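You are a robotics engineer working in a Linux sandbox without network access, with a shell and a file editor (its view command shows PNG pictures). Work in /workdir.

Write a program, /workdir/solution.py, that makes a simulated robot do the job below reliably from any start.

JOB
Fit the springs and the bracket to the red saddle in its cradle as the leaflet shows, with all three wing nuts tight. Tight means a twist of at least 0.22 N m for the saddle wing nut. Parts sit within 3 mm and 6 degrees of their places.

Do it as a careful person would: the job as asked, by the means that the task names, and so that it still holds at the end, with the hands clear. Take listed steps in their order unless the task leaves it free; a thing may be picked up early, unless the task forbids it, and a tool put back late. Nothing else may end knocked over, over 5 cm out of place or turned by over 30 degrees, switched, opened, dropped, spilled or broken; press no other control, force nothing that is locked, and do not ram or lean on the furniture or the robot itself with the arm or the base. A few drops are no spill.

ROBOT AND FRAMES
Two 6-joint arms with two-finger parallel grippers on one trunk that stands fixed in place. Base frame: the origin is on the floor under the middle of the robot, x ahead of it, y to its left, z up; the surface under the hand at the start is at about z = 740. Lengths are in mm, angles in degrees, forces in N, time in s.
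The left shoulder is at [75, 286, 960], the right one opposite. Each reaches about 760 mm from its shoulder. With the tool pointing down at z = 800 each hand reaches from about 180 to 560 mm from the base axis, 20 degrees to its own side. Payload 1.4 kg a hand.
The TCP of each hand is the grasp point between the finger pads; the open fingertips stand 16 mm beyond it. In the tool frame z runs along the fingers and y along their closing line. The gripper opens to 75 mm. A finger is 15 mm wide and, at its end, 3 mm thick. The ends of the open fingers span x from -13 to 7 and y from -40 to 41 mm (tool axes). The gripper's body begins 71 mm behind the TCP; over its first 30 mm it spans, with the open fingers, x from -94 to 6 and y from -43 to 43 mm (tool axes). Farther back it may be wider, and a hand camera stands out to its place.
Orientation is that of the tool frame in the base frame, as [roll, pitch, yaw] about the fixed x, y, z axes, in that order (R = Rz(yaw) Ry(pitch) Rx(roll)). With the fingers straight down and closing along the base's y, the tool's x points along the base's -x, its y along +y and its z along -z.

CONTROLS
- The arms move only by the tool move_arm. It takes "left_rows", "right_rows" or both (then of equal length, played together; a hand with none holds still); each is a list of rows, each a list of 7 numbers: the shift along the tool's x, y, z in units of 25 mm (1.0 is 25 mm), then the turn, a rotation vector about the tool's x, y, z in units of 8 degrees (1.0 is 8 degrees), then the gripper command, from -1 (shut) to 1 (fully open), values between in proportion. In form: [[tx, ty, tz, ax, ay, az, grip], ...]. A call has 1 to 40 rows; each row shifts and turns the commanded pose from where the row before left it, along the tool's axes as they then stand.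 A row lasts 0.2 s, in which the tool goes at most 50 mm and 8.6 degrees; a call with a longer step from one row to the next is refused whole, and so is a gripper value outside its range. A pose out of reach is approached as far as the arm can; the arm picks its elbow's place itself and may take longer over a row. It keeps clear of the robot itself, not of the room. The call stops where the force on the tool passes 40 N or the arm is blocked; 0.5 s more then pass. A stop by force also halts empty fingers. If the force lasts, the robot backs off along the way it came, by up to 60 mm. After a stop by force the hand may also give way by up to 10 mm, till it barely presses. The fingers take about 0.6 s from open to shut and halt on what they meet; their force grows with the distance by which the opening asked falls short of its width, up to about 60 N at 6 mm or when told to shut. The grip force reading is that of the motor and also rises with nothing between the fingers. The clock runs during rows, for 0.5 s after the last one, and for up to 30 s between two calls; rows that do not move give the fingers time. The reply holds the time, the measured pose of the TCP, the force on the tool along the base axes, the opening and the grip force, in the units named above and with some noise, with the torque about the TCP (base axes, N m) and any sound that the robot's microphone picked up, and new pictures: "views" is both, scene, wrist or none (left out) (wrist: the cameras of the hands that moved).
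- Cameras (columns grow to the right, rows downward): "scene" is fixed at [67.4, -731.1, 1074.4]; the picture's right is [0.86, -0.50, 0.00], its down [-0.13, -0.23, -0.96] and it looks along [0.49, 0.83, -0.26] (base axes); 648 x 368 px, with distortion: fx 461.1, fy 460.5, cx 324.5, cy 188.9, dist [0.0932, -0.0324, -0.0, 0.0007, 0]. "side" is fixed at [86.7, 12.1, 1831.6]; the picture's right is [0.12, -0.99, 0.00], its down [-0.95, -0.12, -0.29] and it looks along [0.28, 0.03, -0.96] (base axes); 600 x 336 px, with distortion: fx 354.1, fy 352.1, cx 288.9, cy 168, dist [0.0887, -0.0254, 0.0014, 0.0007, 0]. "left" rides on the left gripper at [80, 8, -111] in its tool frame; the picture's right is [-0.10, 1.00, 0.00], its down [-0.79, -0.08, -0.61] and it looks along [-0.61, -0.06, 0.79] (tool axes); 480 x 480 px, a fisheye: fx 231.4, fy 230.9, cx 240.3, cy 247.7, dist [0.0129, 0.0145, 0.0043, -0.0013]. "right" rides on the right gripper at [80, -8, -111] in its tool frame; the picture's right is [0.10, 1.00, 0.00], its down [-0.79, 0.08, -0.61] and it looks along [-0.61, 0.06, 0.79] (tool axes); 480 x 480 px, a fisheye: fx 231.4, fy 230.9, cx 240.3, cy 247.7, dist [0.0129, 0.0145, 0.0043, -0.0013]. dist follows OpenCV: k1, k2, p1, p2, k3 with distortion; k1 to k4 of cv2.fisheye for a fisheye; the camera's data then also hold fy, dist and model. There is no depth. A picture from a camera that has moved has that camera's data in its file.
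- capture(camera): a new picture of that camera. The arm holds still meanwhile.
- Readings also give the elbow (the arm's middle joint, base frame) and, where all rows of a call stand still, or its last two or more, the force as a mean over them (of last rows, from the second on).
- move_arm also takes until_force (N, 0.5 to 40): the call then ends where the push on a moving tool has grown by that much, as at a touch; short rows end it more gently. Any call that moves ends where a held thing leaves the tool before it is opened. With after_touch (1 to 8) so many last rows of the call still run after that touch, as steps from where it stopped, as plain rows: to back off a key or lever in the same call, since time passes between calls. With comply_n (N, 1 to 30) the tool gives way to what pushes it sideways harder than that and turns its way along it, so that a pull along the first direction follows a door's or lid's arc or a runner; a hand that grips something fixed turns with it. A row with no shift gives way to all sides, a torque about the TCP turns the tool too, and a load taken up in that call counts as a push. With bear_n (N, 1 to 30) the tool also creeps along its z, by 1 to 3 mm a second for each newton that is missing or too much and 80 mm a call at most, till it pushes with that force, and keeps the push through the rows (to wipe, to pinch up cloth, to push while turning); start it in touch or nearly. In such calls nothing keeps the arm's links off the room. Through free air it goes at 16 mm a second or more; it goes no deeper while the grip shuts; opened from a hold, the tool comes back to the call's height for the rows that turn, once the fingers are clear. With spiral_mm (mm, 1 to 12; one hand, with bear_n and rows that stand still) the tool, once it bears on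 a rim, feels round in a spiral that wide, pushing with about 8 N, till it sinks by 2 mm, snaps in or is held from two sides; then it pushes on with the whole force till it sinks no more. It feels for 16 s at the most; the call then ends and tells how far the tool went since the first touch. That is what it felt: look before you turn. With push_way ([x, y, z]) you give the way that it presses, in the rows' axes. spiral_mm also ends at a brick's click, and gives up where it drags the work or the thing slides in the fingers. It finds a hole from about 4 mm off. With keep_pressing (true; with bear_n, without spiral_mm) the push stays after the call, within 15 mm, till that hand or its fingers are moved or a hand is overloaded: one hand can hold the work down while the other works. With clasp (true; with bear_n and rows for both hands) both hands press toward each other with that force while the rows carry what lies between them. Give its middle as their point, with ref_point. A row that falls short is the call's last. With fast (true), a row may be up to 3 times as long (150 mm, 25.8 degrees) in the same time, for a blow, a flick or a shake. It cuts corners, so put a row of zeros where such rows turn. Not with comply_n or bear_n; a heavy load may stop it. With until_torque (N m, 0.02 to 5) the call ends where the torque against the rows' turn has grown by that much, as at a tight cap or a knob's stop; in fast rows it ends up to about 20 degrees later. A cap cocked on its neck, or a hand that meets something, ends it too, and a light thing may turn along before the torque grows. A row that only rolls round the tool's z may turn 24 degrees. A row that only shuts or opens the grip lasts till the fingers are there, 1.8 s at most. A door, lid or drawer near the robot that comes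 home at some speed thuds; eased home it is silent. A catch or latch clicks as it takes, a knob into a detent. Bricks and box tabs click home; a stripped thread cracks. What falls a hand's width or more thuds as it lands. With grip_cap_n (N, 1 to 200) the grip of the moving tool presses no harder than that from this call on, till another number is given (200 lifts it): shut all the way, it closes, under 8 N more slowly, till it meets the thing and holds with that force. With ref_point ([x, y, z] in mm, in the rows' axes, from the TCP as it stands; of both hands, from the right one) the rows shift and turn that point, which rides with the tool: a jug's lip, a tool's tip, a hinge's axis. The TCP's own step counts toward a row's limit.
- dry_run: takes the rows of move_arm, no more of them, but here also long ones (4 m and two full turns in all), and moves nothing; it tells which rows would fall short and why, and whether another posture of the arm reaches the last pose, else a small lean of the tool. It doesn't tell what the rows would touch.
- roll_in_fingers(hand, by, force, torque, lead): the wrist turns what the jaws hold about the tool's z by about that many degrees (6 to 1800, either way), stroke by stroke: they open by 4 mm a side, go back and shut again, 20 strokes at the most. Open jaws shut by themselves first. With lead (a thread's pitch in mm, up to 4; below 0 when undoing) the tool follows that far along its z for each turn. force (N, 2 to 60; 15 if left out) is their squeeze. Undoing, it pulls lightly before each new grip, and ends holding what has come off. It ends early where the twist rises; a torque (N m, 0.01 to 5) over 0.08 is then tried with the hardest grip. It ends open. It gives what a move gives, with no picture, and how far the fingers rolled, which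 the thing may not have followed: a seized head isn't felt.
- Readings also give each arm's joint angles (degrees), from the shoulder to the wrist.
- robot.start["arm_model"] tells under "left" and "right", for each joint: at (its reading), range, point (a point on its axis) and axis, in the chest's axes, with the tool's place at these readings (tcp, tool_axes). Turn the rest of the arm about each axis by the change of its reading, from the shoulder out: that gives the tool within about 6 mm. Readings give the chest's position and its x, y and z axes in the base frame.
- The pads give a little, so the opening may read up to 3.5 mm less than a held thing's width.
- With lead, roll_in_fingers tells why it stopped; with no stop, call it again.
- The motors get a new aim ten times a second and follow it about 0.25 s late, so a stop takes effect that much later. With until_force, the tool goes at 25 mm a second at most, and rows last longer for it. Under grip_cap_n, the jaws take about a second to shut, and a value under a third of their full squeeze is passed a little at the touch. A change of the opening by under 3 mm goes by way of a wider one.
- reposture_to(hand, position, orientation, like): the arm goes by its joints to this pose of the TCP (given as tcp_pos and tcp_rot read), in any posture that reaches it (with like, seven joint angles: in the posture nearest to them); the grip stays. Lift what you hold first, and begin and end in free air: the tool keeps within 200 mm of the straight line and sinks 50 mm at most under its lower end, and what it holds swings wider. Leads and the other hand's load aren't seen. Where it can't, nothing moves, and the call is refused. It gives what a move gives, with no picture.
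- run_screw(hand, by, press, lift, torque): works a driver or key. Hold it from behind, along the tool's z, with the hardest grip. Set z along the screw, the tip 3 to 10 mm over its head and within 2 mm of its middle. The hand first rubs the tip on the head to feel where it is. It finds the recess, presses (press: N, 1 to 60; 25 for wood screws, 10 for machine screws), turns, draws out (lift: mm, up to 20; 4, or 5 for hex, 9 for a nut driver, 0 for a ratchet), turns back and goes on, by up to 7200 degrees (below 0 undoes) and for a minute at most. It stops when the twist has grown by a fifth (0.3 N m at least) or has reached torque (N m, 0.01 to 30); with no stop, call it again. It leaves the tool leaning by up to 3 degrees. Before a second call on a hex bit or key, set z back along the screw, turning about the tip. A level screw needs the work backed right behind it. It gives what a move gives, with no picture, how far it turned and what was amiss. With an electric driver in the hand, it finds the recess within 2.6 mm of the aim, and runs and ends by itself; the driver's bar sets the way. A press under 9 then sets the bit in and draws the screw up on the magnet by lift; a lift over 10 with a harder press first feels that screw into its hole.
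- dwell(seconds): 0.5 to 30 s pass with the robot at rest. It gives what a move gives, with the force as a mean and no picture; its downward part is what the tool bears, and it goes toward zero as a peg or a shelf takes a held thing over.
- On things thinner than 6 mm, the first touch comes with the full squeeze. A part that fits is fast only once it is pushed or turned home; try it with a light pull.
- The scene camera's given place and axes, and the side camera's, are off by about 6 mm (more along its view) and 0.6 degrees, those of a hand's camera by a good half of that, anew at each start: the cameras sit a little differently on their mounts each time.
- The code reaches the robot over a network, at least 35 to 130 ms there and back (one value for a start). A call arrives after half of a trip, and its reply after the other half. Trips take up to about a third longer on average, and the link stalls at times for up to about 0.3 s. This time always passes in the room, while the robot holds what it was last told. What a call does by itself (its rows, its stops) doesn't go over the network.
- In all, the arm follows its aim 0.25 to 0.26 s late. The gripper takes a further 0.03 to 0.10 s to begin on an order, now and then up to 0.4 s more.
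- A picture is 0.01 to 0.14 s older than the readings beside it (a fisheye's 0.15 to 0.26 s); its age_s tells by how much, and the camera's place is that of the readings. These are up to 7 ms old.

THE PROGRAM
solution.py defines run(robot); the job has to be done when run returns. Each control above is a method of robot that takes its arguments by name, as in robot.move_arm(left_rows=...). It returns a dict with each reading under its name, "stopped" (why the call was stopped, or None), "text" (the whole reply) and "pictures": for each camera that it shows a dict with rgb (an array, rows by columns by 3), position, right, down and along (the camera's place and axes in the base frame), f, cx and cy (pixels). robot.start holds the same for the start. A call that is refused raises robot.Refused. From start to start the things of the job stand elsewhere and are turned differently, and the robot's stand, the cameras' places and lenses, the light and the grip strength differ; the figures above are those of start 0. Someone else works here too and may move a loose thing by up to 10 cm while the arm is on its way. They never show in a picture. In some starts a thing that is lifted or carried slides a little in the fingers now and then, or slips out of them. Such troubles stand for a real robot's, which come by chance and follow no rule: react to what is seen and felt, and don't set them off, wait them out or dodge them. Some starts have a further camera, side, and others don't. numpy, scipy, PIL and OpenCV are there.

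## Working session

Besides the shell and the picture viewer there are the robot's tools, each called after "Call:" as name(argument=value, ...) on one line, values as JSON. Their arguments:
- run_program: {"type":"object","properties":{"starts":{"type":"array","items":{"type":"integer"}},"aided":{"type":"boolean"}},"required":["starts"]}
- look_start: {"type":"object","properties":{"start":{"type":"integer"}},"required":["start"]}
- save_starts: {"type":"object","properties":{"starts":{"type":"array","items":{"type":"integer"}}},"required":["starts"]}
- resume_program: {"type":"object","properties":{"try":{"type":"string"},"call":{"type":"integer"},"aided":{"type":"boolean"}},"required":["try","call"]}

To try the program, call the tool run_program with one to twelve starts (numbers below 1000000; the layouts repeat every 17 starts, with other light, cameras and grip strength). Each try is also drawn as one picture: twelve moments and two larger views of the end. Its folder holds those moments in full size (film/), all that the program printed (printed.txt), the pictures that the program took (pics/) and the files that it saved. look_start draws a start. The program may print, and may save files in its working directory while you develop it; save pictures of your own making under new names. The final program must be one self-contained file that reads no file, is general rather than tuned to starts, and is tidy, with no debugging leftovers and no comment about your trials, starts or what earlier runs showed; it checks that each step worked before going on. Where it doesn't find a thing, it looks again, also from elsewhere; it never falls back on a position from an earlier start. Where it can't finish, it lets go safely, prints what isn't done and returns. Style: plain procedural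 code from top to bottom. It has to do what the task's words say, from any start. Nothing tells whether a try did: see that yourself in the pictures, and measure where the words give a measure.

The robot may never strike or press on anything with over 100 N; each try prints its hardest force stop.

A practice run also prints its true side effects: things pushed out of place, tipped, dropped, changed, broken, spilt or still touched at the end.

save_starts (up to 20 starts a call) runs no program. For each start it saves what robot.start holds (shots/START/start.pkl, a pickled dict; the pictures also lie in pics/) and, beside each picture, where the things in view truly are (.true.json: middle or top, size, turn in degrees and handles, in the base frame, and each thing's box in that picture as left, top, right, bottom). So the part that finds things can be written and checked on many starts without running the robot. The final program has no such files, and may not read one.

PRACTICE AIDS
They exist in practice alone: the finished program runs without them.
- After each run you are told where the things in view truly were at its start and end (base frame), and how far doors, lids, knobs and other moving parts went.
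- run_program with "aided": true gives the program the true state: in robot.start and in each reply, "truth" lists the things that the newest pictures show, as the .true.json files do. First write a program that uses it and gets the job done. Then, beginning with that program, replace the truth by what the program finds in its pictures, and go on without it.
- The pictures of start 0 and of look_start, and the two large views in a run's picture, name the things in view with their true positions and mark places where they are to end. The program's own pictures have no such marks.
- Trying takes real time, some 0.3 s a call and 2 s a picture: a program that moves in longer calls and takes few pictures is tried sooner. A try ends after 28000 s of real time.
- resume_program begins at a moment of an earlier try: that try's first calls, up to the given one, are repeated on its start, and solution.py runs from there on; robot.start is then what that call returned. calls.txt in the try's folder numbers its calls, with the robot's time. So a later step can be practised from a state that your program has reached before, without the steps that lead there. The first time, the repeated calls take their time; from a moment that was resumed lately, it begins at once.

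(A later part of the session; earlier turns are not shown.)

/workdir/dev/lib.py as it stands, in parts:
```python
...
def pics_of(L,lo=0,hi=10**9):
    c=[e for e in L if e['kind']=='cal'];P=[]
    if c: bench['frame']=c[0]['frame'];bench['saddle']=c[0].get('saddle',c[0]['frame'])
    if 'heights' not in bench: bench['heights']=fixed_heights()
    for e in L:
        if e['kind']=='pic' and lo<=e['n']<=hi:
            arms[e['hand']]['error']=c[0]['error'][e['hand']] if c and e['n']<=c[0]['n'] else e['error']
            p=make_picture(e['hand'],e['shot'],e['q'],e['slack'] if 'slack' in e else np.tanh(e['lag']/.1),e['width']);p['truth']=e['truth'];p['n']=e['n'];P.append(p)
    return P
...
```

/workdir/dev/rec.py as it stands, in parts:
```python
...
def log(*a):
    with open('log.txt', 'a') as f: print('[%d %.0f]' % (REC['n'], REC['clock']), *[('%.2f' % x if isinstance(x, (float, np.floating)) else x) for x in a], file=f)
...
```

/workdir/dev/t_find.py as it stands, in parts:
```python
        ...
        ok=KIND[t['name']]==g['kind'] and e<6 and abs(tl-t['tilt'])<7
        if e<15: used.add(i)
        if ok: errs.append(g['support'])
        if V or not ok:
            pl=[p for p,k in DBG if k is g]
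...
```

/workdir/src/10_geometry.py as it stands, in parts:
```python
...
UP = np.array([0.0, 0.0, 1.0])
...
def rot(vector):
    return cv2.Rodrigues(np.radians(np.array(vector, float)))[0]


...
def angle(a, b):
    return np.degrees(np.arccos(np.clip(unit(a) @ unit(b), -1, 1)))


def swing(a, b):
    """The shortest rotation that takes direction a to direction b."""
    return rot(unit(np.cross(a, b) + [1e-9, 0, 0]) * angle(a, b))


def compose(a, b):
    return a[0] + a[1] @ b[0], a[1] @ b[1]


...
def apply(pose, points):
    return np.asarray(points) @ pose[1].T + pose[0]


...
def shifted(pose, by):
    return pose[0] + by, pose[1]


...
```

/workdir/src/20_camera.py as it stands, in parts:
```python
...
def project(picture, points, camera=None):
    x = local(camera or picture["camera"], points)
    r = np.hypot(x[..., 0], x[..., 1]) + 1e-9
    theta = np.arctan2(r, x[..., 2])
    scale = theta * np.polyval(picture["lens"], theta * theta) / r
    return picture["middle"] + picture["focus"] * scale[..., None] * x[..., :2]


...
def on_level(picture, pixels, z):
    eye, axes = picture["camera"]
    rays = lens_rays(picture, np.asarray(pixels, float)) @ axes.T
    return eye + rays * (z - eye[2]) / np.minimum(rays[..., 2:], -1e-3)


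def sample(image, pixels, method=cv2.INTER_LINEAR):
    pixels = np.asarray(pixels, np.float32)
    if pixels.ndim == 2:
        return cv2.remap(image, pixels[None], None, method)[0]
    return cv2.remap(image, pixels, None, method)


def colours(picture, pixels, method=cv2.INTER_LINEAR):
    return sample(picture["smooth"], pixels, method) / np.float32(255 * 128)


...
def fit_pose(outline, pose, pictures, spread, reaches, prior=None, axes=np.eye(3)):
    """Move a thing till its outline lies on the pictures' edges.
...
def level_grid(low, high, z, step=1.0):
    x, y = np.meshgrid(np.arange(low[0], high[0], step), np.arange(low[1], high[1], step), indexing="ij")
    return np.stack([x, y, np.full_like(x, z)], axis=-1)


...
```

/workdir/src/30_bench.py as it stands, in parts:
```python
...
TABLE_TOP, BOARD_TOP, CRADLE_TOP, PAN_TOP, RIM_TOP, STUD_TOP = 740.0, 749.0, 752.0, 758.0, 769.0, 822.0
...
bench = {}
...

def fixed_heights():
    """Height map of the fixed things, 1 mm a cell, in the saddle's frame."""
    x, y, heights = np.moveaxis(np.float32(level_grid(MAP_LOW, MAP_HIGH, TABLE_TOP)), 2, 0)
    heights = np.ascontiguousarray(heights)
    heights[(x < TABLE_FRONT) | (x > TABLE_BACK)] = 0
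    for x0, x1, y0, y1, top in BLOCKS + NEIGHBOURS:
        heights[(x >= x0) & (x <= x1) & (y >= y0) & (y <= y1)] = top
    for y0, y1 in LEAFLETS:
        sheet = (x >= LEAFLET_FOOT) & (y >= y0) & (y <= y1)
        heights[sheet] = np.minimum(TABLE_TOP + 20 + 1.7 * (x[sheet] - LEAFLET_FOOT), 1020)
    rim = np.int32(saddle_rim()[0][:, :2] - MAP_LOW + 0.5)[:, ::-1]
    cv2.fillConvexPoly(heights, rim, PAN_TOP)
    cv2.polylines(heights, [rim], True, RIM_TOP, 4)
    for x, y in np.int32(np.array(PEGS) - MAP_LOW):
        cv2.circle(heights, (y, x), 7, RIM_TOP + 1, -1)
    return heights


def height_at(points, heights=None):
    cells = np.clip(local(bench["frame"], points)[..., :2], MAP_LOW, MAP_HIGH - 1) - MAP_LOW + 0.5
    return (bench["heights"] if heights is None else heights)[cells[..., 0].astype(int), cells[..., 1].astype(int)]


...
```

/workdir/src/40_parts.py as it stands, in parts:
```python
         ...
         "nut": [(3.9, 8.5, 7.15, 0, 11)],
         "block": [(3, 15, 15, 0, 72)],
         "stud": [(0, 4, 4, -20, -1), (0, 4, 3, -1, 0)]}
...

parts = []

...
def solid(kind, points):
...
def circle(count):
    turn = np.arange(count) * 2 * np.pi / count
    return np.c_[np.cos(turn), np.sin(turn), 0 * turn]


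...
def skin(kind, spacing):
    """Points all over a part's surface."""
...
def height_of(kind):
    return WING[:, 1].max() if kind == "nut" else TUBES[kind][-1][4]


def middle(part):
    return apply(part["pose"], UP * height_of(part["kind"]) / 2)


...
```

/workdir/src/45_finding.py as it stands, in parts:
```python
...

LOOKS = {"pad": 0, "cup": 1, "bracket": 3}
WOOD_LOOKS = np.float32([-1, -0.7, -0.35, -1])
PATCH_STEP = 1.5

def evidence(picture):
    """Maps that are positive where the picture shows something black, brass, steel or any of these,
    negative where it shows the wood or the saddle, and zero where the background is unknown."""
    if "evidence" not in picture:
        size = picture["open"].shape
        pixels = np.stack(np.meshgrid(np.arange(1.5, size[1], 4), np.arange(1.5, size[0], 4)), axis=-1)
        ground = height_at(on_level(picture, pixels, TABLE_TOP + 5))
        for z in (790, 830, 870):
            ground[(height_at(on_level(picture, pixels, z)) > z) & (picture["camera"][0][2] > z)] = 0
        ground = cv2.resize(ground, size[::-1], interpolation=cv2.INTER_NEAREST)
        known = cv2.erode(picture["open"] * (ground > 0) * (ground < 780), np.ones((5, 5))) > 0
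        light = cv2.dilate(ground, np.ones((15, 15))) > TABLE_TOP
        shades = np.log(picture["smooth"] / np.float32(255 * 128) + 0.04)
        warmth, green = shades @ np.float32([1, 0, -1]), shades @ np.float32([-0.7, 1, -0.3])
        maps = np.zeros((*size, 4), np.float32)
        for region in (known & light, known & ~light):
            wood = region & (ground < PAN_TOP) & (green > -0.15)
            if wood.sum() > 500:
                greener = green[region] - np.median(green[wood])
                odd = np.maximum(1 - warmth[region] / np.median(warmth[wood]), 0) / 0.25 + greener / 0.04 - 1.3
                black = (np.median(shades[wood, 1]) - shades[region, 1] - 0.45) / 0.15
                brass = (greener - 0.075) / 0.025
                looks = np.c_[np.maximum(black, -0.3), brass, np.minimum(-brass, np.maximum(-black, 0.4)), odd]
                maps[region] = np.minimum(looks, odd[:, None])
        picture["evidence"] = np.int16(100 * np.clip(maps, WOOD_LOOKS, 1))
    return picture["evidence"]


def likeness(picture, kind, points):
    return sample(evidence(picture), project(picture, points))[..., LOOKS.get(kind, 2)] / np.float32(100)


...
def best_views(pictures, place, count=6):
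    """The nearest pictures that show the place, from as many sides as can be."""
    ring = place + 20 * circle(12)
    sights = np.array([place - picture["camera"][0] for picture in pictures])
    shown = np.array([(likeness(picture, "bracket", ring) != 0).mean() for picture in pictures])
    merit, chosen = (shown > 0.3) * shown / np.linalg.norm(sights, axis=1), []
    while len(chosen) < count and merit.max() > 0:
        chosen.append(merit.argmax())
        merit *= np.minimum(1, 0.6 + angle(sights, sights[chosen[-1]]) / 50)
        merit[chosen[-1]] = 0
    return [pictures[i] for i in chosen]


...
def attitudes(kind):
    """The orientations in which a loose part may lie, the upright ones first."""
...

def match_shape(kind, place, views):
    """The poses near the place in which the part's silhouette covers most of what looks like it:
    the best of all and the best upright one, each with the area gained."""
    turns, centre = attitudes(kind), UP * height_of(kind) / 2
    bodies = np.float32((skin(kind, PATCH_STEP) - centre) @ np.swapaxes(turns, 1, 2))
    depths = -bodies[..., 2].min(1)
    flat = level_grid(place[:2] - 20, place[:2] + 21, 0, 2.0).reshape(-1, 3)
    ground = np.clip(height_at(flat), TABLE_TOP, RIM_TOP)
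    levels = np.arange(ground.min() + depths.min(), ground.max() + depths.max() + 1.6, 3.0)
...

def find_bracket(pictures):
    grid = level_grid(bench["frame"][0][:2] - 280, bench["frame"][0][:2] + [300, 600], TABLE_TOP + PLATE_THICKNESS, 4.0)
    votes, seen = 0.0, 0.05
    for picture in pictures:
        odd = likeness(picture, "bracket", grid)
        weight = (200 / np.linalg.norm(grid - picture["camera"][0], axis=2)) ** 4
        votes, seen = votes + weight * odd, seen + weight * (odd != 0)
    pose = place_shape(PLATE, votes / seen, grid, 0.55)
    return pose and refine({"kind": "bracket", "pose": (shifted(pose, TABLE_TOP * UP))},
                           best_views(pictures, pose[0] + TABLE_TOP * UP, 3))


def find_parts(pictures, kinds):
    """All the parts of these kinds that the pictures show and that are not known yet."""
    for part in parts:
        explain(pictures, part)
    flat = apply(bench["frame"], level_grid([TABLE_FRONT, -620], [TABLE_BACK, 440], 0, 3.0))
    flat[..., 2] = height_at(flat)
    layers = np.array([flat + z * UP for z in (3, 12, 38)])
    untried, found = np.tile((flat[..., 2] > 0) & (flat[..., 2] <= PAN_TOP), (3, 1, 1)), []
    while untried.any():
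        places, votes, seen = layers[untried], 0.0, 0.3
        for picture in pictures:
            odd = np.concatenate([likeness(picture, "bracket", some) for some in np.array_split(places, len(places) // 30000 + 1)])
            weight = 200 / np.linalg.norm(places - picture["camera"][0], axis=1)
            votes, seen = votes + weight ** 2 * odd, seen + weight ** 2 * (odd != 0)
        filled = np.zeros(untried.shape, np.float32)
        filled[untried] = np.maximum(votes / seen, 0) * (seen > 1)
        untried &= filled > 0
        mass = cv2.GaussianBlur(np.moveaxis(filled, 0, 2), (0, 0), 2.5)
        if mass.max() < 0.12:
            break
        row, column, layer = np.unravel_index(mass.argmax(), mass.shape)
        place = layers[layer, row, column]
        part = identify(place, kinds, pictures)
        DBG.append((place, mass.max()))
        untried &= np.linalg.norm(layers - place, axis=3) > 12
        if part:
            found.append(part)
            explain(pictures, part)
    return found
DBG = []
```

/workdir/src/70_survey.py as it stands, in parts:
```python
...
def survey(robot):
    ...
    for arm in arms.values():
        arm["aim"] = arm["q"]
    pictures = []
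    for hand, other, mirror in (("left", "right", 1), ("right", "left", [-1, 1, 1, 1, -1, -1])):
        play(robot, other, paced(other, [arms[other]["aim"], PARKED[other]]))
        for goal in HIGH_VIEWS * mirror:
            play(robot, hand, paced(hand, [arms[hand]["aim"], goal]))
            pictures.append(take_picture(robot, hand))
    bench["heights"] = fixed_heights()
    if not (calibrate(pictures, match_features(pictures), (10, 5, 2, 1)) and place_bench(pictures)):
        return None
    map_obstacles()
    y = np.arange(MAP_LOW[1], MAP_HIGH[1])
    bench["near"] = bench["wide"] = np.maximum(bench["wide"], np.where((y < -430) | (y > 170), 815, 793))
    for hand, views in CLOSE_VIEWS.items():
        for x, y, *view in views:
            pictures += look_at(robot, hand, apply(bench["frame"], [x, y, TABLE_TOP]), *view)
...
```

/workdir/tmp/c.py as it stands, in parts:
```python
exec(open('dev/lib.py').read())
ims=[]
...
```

View /workdir/tmp/a.png

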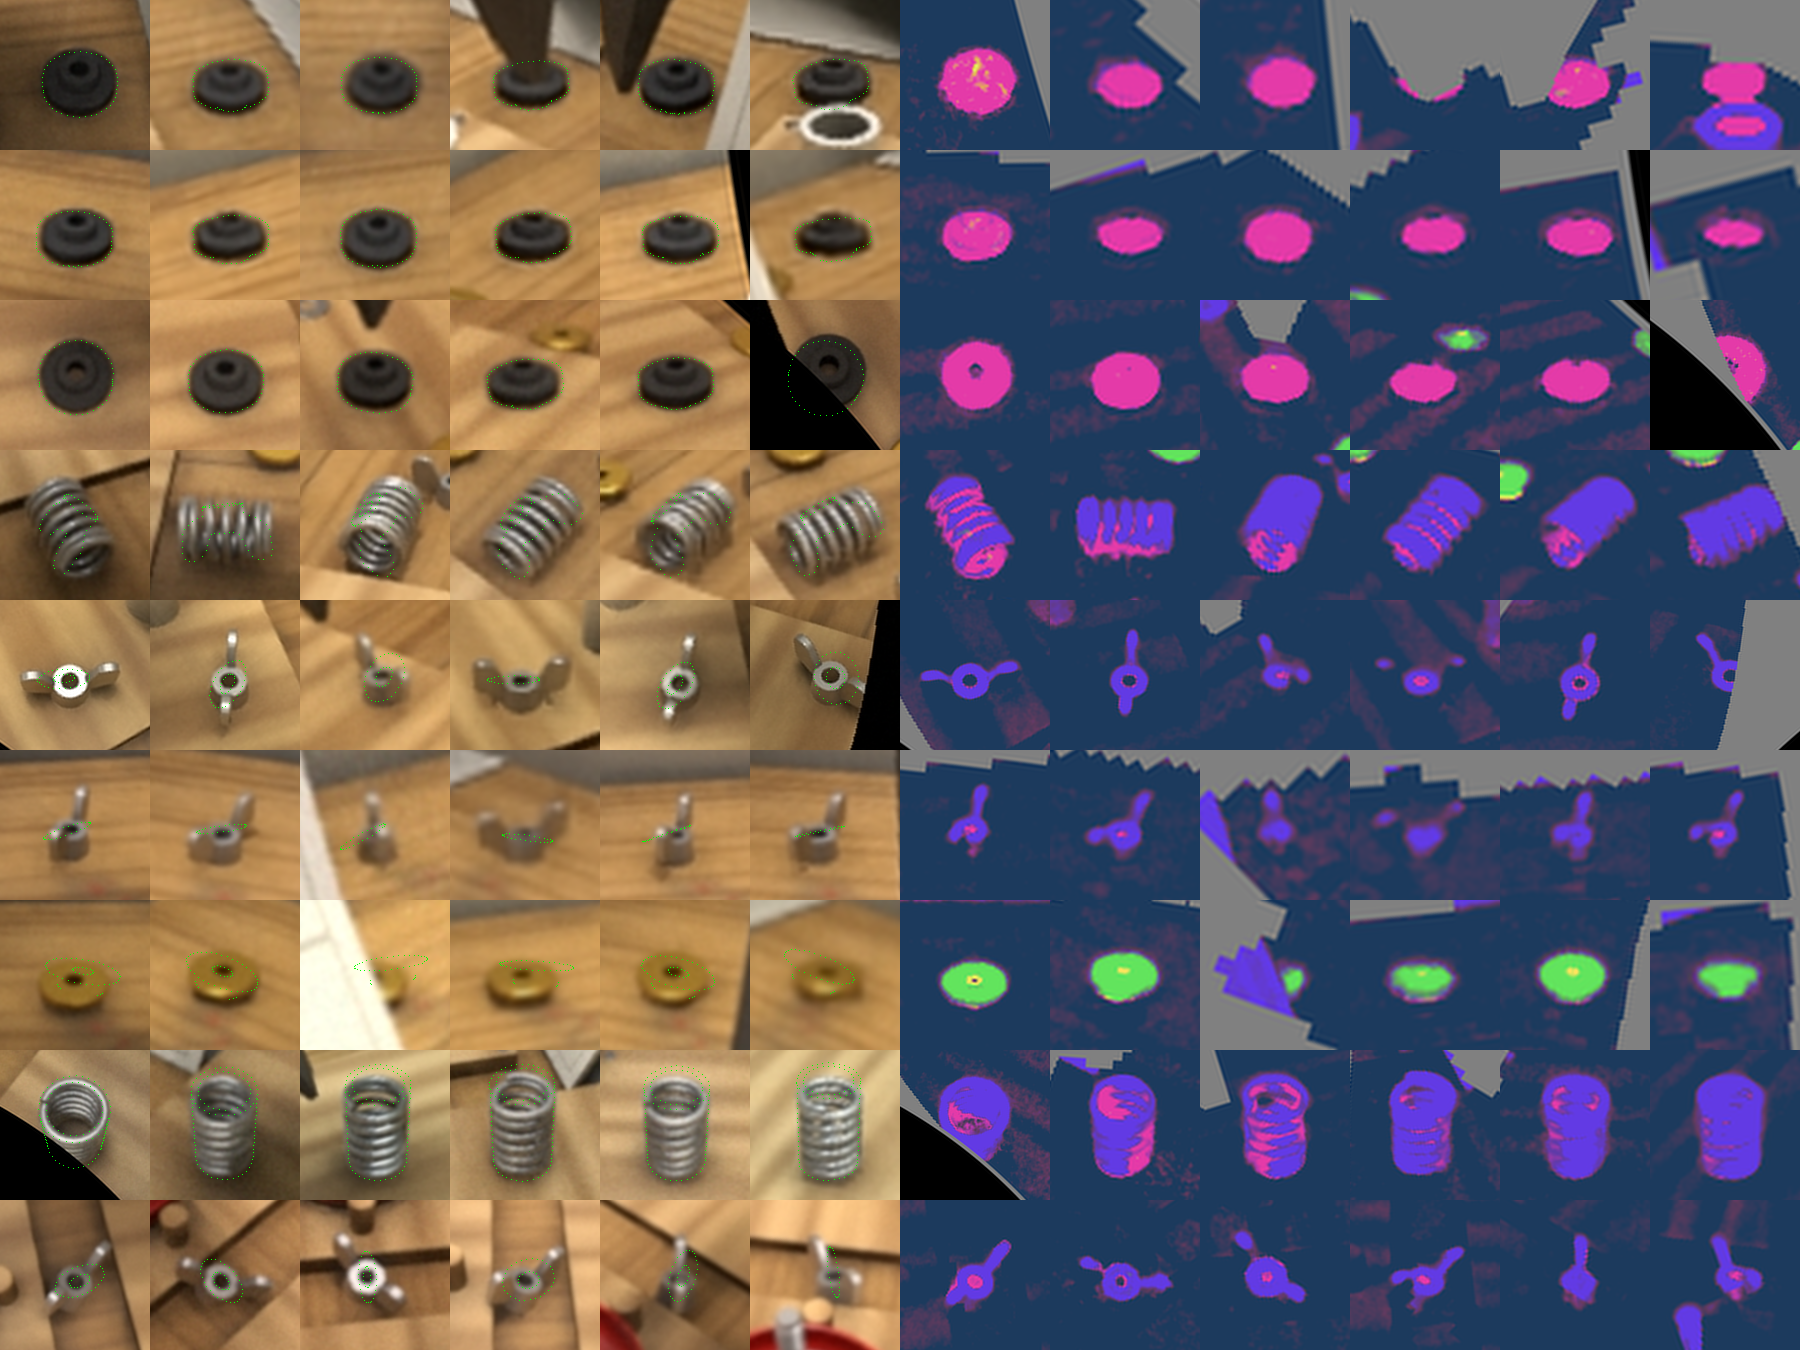

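```bash
cd /workdir; python - <<'E'
s=open('src/45_finding.py').read()
s=s.replace('''LOOKS = {"pad": 0, "cup": 1, "bracket": 3}
WOOD_LOOKS = np.float32([-1, -0.7, -0.35, -1])
''','''# Each kind's map of evidence, and how much a wood-like look counts against it: steel mirrors the wood.
LOOKS = {"pad": (0, 0.4), "cup": (1, 0.3), "spring": (2, 0.8), "spacer": (2, 0.15), "washer": (2, 1.0),
         "nut": (2, 0.12), "block": (2, 0.15), "bracket": (3, 1.0), "any": (3, 1.0)}
''').replace("np.clip(maps, WOOD_LOOKS, 1)","np.clip(maps, -1, 1)")
s=s.replace('''    return sample(evidence(picture), project(picture, points))[..., LOOKS.get(kind, 2)] / np.float32(100)
''','''    value = sample(evidence(picture), project(picture, points))[..., LOOKS[kind][0]] / np.float32(100)
    return np.maximum(value, LOOKS[kind][1] * value)
''').replace('likeness(picture, "bracket", ring)','likeness(picture, "any", ring)')
s=s.replace('''np.concatenate([likeness(picture, "bracket", some) for some in np.array_split(places, len(places) // 30000 + 1)])''','likeness(picture, "any", places)')
s=s.replace('''        ground = height_at(on_level(picture, pixels, TABLE_TOP + 5))
        for z in (790, 830, 870):
            ground[(height_at(on_level(picture, pixels, z)) > z) & (picture["camera"][0][2] > z)] = 0
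''','''        ground = height_at(on_level(picture, pixels, TABLE_TOP + 5))
        tall = cv2.dilate(bench["heights"], np.ones((11, 11)))
        for z in np.arange(TABLE_TOP, picture["camera"][0][2], 25):
            ground[height_at(on_level(picture, pixels, z), tall) > max(z, RIM_TOP + 2)] = 0
''').replace('(ground > 0) * (ground < 780)','(ground > 0)')
i=s.index('def match_shape');j=s.index('def find_bracket')
s=s[:i]+'''@cache
def filling(kind):
    """Points all through a part, a little short of its surface."""
    points = np.moveaxis(np.mgrid[-21:21.1:1.2, -21:21.1:1.2, 1:height_of(kind):1.3], 0, 3).reshape(-1, 3)
    return points[solid(kind, points[:, None] + 0.35 * np.vstack([np.eye(3), -np.eye(3)])).all(1)]


def resting_heights(bodies, spots):
    """How high the middle of each body lies when it is lowered onto the bench at each spot."""
    ground = height_at(spots.mean(0) + level_grid([-64, -64], [65, 65], 0), bench["ground"])
    if np.ptp(ground) == 0:
        return np.tile(ground.max() - bodies[..., 2].min(1), (len(spots), 1))
    cells = np.int32(np.round(bodies[..., :2])) @ [129, 1]
    return np.array([(ground.ravel()[cells + start] - bodies[..., 2]).max(1)
                     for start in np.int32(np.round(spots - spots.mean(0))[:, :2] + 64) @ [129, 1]])


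def match_shape(kind, place, views, turns, reach):
    """For each spot within reach of the place and each orientation: where the part's middle would
    rest, and the area of its silhouette that looks like it."""
    centre = UP * height_of(kind) / 2
    flat = level_grid(place[:2] - reach, place[:2] + reach + 1, 0, 2.0).reshape(-1, 3)
    heights = resting_heights((skin(kind, 5) - centre) @ np.swapaxes(turns, 1, 2), flat)
    spots = np.float32(flat[:, None] + (heights[..., None] if reach else place[2]) * UP)
    bodies = np.float32(filling(kind) - centre) @ np.float32(np.swapaxes(turns, 1, 2))
    half, origin = int(np.linalg.norm(bodies[0], axis=1).max() * 1.15 / PATCH_STEP) + 1, spots.mean((0, 1), float)
    gain = 0.0
    for view in views:
        sight = origin - view["camera"][0]
        axes = swing(UP, sight)

        def cells(offsets, limit):
            u, v, depth = np.moveaxis(offsets @ np.float32(axes / [PATCH_STEP, PATCH_STEP, np.linalg.norm(sight)]), 2, 0)
            row, column = (np.int32(np.clip(w / (1 + depth), -limit, limit) + (limit + 0.5)) for w in (u, v))
            return row * (2 * limit + 1) + column

        side = PATCH_STEP * (half + reach)
        patch = likeness(view, kind, origin + level_grid([-side] * 2, [side + 1] * 2, 0, PATCH_STEP) @ axes.T)
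        shapes = np.zeros((len(turns), (2 * half + 1) ** 2), np.float32)
        np.put_along_axis(shapes, cells(bodies, half), 1, axis=1)
        windows = np.lib.stride_tricks.sliding_window_view(patch, (2 * half + 1,) * 2).reshape(-1, shapes.shape[1])
        gain = gain + np.take_along_axis(windows @ shapes.T, cells(spots - np.float32(origin), reach), axis=0)
    return spots, gain * PATCH_STEP ** 2 / len(views)


def tilt_of(part):
    tilt = angle(part["pose"][1][:, 2], UP)
    return min(tilt, 180 - tilt) if part["kind"] in TWO_WAY else tilt


def toppled(kind, pose, floor):
    """The pose in which the part comes to rest on a level floor."""
    if angle(pose[1][:, 2], UP) < 30:
        return np.r_[pose[0][:2], floor], swing(pose[1][:, 2], UP) @ pose[1]
    centre, turn = UP * height_of(kind) / 2, pose[1]
    body = skin(kind, 3) - centre
    for step in np.repeat([4, 2, 1], [12, 3, 3]):
        turn = max([turn] + [rot(step * way) @ turn for way in circle(12)], key=lambda t: (body @ t[2]).min())
    return np.r_[apply(pose, centre)[:2], floor - (body @ turn[2]).min()] - turn @ centre, turn


def refine(kind, pose, views):
    """The part fitted to the edges in the pictures: at rest on the level, or leaning on a step."""
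    body = apply(pose, skin(kind, 3))
    ground = height_at(body, bench["ground"])
    spread = [3, 3, 1, 8, 8, 10]
    if pose[1][2, 2] > 0.999 or np.ptp(ground[body[:, 2] < ground + 7]) < 1:
        pose, spread = toppled(kind, pose, ground[(body[:, 2] - ground).argmin()]), [3, 3, 1e-3, 1e-3, 1e-3, 10]
    pose, support = fit_pose(partial(part_outline, kind), pose, views, spread, [4, 3, 2, 1.5])
    if kind in TWO_WAY and pose[1][2, 2] < 0:
        pose = compose(pose, (height_of(kind) * UP, rot([180, 0, 0])))
    return {"kind": kind, "pose": pose, "support": support}


def roughness(part, views):
    """How much the brightness varies along a tube: a spring's coils show, the spacer is smooth."""
    lines = apply(part["pose"], (9 * circle(16))[:, None] + np.arange(4, 37, 1.5)[:, None] * UP)
    shades = [np.log(colours(view, project(view, lines))[..., 2] + 0.1) for view in views]
    return np.median(np.abs(np.diff(shades, 2, axis=2)))


def identify(place, kinds, pictures):
    """The part, of one of these kinds, that the pictures show near the place, or None."""
    views, guesses, found = best_views(pictures, place), [], []
    for kind in kinds if len(views) > 1 else ():
        turns = attitudes(kind)
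        spots, gain = match_shape(kind, place, views, turns, 14)
        upright = turns[:, 2, 2] > 0.999
        for spot, turn in {np.unravel_index(choice.argmax(), gain.shape) for choice in (gain, gain * upright)}:
            pose = spots[spot, turn] - turns[turn][:, 2] * height_of(kind) / 2, turns[turn]
            guesses.append((gain[spot, turn] * (1 + 0.2 * upright[turn]), kind, pose))
    guesses.sort(key=lambda guess: -guess[0])
    for gain, kind, pose in guesses[:5]:
        if gain > max(50, 0.7 * guesses[0][0]):
            part = refine(kind, pose, views)
            gain = match_shape(kind, middle(part), views, part["pose"][1][None], 0)[1].item()
            part["merit"] = gain * (0.5 + part["support"]) * (1.2 if tilt_of(part) < 0.1 else 1)
            part["gain"], part["rough"] = gain, roughness(part, views); DBG.append((place, part))
            found.append(part)
    return max(found, key=lambda part: part["merit"], default=None)


'''+s[j:]
s=s.replace('''    return pose and refine({"kind": "bracket", "pose": (shifted(pose, TABLE_TOP * UP))},
                           best_views(pictures, pose[0] + TABLE_TOP * UP, 3))''','''    return pose and refine("bracket", shifted(pose, TABLE_TOP * UP), best_views(pictures, pose[0] + TABLE_TOP * UP, 3))''')
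open('src/45_finding.py','w').write(s)
s=open('src/40_parts.py').read()
s=s.replace('parts = []','TWO_WAY = ("spring", "spacer", "washer")\n\nparts = []').replace('"block": [(3, 15, 15, 0, 72)]','"block": [(3, 17, 17, 0, 72)]')
open('src/40_parts.py','w').write(s)
s=open('src/30_bench.py').read()
s=s.replace("TABLE_TOP + 20 + 1.7 *","TABLE_TOP + 33 + 1.6 *")
s=s.replace('''def fixed_heights():
    """Height map of the fixed things, 1 mm a cell, in the saddle's frame."""''','''def map_bench():
    """Height maps of the fixed things, 1 mm a cell, in the saddle's frame: as they are, and a little shrunk."""''').replace('''RIM_TOP + 1, -1)
    return heights''','''RIM_TOP + 1, -1)
    bench.update(heights=heights, ground=cv2.erode(np.maximum(heights, TABLE_TOP), np.ones((5, 5))))''')
open('src/30_bench.py','w').write(s)
s=open('src/20_camera.py').read()
s=s.replace('''    if pixels.ndim == 2:
        return cv2.remap(image, pixels[None], None, method)[0]
''','''    if pixels.ndim == 2:
        return np.concatenate([cv2.remap(image, pixels[None, first:first + 30000], None, method)[0]
                               for first in range(0, len(pixels), 30000)])
''')
open('src/20_camera.py','w').write(s)
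for f in ('dev/lib.py','src/70_survey.py'):
    s=open(f).read().replace("bench['heights']=fixed_heights()","map_bench()").replace('bench["heights"] = fixed_heights()','map_bench()');open(f,'w').write(s)
s=open('dev/t_find.py').read()
s=s.replace("        if e<15: used.add(i)\n","        if e<15: used.add(i)\n        if e<15 and g['kind'] in('spring','spacer'): out[0]+=' %s:%.3f'%(t['name'][-6:-3],g['rough'])\n")
open('dev/t_find.py','w').write(s)
E
export OMP_NUM_THREADS=1 OPENBLAS_NUM_THREADS=1; python dev/t_find.py 0 > tmp/o0 & python dev/t_find.py 1 > tmp/o1; wait; cat tmp/o0 tmp/o1 | sed 's/\.0\b//g'
```

```text
== 006_start17 10.6 s spr:0.037 spr:0.060 spa:0.009 min support 0.28
  pad[643, -157, 751] t138 g192 s0.42 TRUE pad [646, -154, 753] 28 | pad t0 g140 s0.30
== 006_start24 12.9 s spr:0.043 spr:0.059 spa:0.005 min support 0.25
  spacer[629, -61, 753] t90 g701 s0.37 TRUE spring [635, -62, 754] 90 | spacer t0 g611 s0.33; block t0 g592 s0.21; spring t90 g613 s0.39; spring t0 g463 s0.31
  pad[636, -151, 746] t0 g336 s0.38 TRUE pad [642, -152, 746] 0 | 
  spacer[475, -205, 761] t0 g785 s0.47 TRUE spring [479, -204, 760] 0 | spring t0 g754 s0.51; block t0 g649 s0.26
  spacer[676, -22, 761] t0 g675 s0.55 TRUE spacer [682, -22, 762] 0 | block t0 g640 s0.11; spring t0 g616 s0.52
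  block[577, 467, 776] t0 g190 s0.15 FALSE | 
== 004_start22 13.2 s spr:0.071 spr:0.125 spa:0.006 min support 0.25
  spacer[462, -104, 771] t0 g642 s0.48 TRUE spring [465, -102, 769] 0 | spring t0 g595 s0.50; block t0 g520 s0.23
  spacer[537, 5, 762] t66 g590 s0.44 TRUE spring [535, 3, 762] 57 | spacer t0 g461 s0.40; block t0 g423 s0.31; spring t43 g469 s0.40
  nut[692, -162, 751] t0 g116 s0.58 TRUE nut [697, -158, 751] 0 | 
== 007_start35 11.6 s spa:0.004 spr:0.112 spr:0.089 min support 0.34
  spacer[751, -185, 762] t0 g789 s0.46 TRUE spring [751, -185, 760] 0 | spring t0 g745 s0.49; block t0 g747 s0.20
== 007_start37 10.8 s spa:0.009 spr:0.069 min support 0.34
  block[288, -241, 776] t0 g341 s0.33 TRUE spring [288, -241, 754] 90 | spacer t90 g405 s0.32; spacer t0 g302 s0.40; spring t90 g359 s0.40
  spacer[570, -211, 770] t0 g555 s0.46 TRUE spring [572, -210, 769] 0 | spring t0 g510 s0.50; block t0 g400 s0.31
  nut[377, 0, 746] t114 g322 s0.42 TRUE nut [378, 1, 749] 85 | spacer t90 g372 s0.28; spacer t0 g249 s0.24; nut t0 g211 s0.30
  MISSED coil spring [288, -241, 754]
== 007_start40 13.9 s spr:0.087 spr:0.025 spa:0.007 min support 0.26
  spacer[555, -66, 770] t0 g686 s0.40 TRUE spring [557, -65, 769] 0 | spring t0 g634 s0.43; block t0 g507 s0.22
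== 007_start43 12.9 s spr:0.060 spa:0.008 spr:0.043 min support 0.29
  spacer[526, -148, 770] t0 g485 s0.45 TRUE spring [528, -148, 769] 0 | spring t0 g420 s0.51
  spacer[305, -232, 770] t0 g327 s0.39 TRUE spacer [303, -230, 762] 0 | spacer t20 g371 s0.37; block t0 g283 s0.26; spring t0 g276 s0.41
  spacer[467, -194, 770] t0 g484 s0.50 TRUE spring [469, -193, 769] 0 | spring t0 g438 s0.54; block t0 g345 s0.20
  cup[533, -66, 745] t0 g55 s0.25 TRUE cup [536, -65, 749] 43 | 
== 007_start47 14.2 s spr:0.104 spa:0.009 spr:0.056 min support 0.35
  spacer[604, -320, 761] t0 g557 s0.45 TRUE spring [604, -321, 760] 0 | spring t0 g534 s0.42; block t0 g489 s0.23
  spacer[753, -264, 761] t0 g695 s0.44 TRUE spring [756, -266, 760] 0 | spring t0 g659 s0.46; block t0 g663 s0.20
== 007_start49 14.8 s spr:0.073 spr:0.034 spa:0.006 min support 0.24
  bracket[531, 515, 777] t0 g0 s0.45 TRUE bracket [516, 515, 777] 0 | 
  cup[707, -93, 745] t180 g268 s0.45 TRUE cup [710, -94, 745] 0 | cup t0 g245 s0.36
  spacer[575, -94, 770] t0 g705 s0.33 TRUE spring [579, -94, 769] 0 | spring t0 g644 s0.36
  spacer[322, -206, 770] t0 g595 s0.46 TRUE spring [324, -204, 769] 0 | spring t0 g494 s0.50; block t0 g451 s0.17
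  pad[728, -230, 746] t0 g240 s0.32 TRUE pad [739, -234, 746] 0 | 
== 006_start18 15.2 s spa:0.005 spr:0.085 spr:0.128 min support 0.30
  bracket[447, 490, 842] t0 g0 s0.07 FALSE | 
  pad[437, 397, 747] t0 g367 s0.19 FALSE | 
  spacer[749, -185, 762] t0 g730 s0.46 TRUE spring [751, -185, 760] 0 | spring t0 g690 s0.45; block t0 g694 s0.18
  spacer[517, -116, 770] t0 g634 s0.41 TRUE spring [517, -115, 769] 0 | spring t0 g586 s0.48
  pad[414, 564, 747] t0 g198 s0.28 FALSE | 
  pad[441, 445, 746] t0 g214 s0.17 FALSE | 
  pad[507, 553, 746] t0 g113 s0.37 FALSE | 
  pad[394, 565, 746] t0 g85 s0.33 FALSE | 
  pad[436, 375, 746] t0 g108 s0.27 FALSE | 
  nut[359, -98, 755] t51 g120 s0.53 TRUE nut [360, -98, 755] 42 | nut t0 g92 s0.26
  pad[444, 485, 746] t0 g100 s0.20 FALSE | 
  MISSED saddle bracket [444, 466, 777]
== 006_start27 12.8 s spr:0.100 spr:0.069 spa:0.007 min support 0.28
  MISSED rubber pad [269, -220, 746]
== 004_start29 13.7 s spa:0.008 spr:0.014 spr:0.036 min support 0.21
  spacer[776, -321, 761] t0 g508 s0.39 TRUE spring [782, -323, 760] 0 | block t0 g491 s0.13; spring t0 g457 s0.43
  spacer[560, -258, 770] t0 g607 s0.44 TRUE spring [562, -260, 769] 0 | spring t0 g520 s0.46
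== 007_start36 13 s spa:0.006 spr:0.033 spr:0.083 min support 0.33
  bracket[594, 418, 777] t0 g0 s0.55 TRUE bracket [578, 414, 777] 0 | 
  spacer[483, -380, 761] t0 g626 s0.50 TRUE spring [482, -377, 760] 0 | spring t0 g606 s0.46; block t0 g499 s0.21
  cup[565, -324, 746] t19 g351 s0.39 TRUE cup [565, -325, 746] 6 | cup t0 g242 s0.23
  nut[366, -337, 746] t112 g373 s0.36 TRUE nut [367, -334, 747] 120 | spacer t90 g385 s0.19; nut t0 g254 s0.28; spacer t0 g228 s0.19; block t0 g233 s0.16
== 007_start38 10.9 s spr:0.060 spa:0.006 spr:0.055 min support 0.28
  nut[356, -10, 761] t0 g152 s0.32 TRUE nut [357, -9, 753] 15 | nut t24 g151 s0.46
== 007_start42 12.7 s spa:0.005 spr:0.060 spr:0.040 min support 0.30
  spacer[695, -226, 762] t0 g672 s0.49 TRUE spring [697, -225, 760] 0 | spring t0 g647 s0.48; block t0 g617 s0.18
  spacer[364, -295, 761] t0 g669 s0.50 TRUE spring [366, -295, 760] 0 | spring t0 g642 s0.51; block t0 g478 s0.21
== 007_start45 13.2 s spr:0.117 spa:0.006 spr:0.214 min support 0.32
  spacer[480, -247, 753] t90 g650 s0.48 TRUE spring [482, -244, 754] 90 | spacer t0 g482 s0.36; spring t90 g519 s0.43; block t0 g400 s0.29
  cup[698, -106, 745] t0 g306 s0.52 TRUE cup [705, -104, 745] 0 | 
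  spacer[556, 4, 759] t68 g468 s0.43 TRUE spring [555, 3, 762] 57 | spacer t0 g369 s0.41; block t0 g328 s0.27; spring t67 g370 s0.43
== 007_start48 13.9 s spr:0.033 spr:0.025 spa:0.010 min support 0.23
  nut[412, 49, 763] t0 g151 s0.29 TRUE nut [414, 48, 753] 17 | 
== 007_start50 13.9 s spr:0.040 spr:0.073 spa:0.006 min support 0.25
  bracket[453, 435, 777] t0 g0 s0.63 FALSE | 
  spacer[579, -182, 771] t0 g703 s0.37 TRUE spring [579, -181, 769] 0 | spring t0 g657 s0.43; block t0 g509 s0.20
  MISSED saddle bracket [388, 459, 777]
```

```bash
cd /workdir; ls; ls src dev; wc -l src/*.py
```

```text
__pycache__
dev
pics
runs
shots
solution.py
src
start0
tmp
dev:
aid.py
base0.py
cam.py
e1.py
e2.py
e3.py
e4.py
fake.py
fing.py
fitm.py
kin.py
lib.py
mk.sh
mont.py
moved.py
mv.py
patches.py
pecks.py
rec.py
sfm.py
show.py
stored.py
stored_data.py
t_cal.py
t_find.py
t_ortho.py
t_plan.py
truths.py

src:
10_geometry.py
20_camera.py
30_bench.py
40_parts.py
45_finding.py
50_motion.py
60_plan.py
70_survey.py
80_handle.py
  121 src/10_geometry.py
  289 src/20_camera.py
   88 src/30_bench.py
  133 src/40_parts.py
  225 src/45_finding.py
  185 src/50_motion.py
   75 src/60_plan.py
   87 src/70_survey.py
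   58 src/80_handle.py
 1261 total
```

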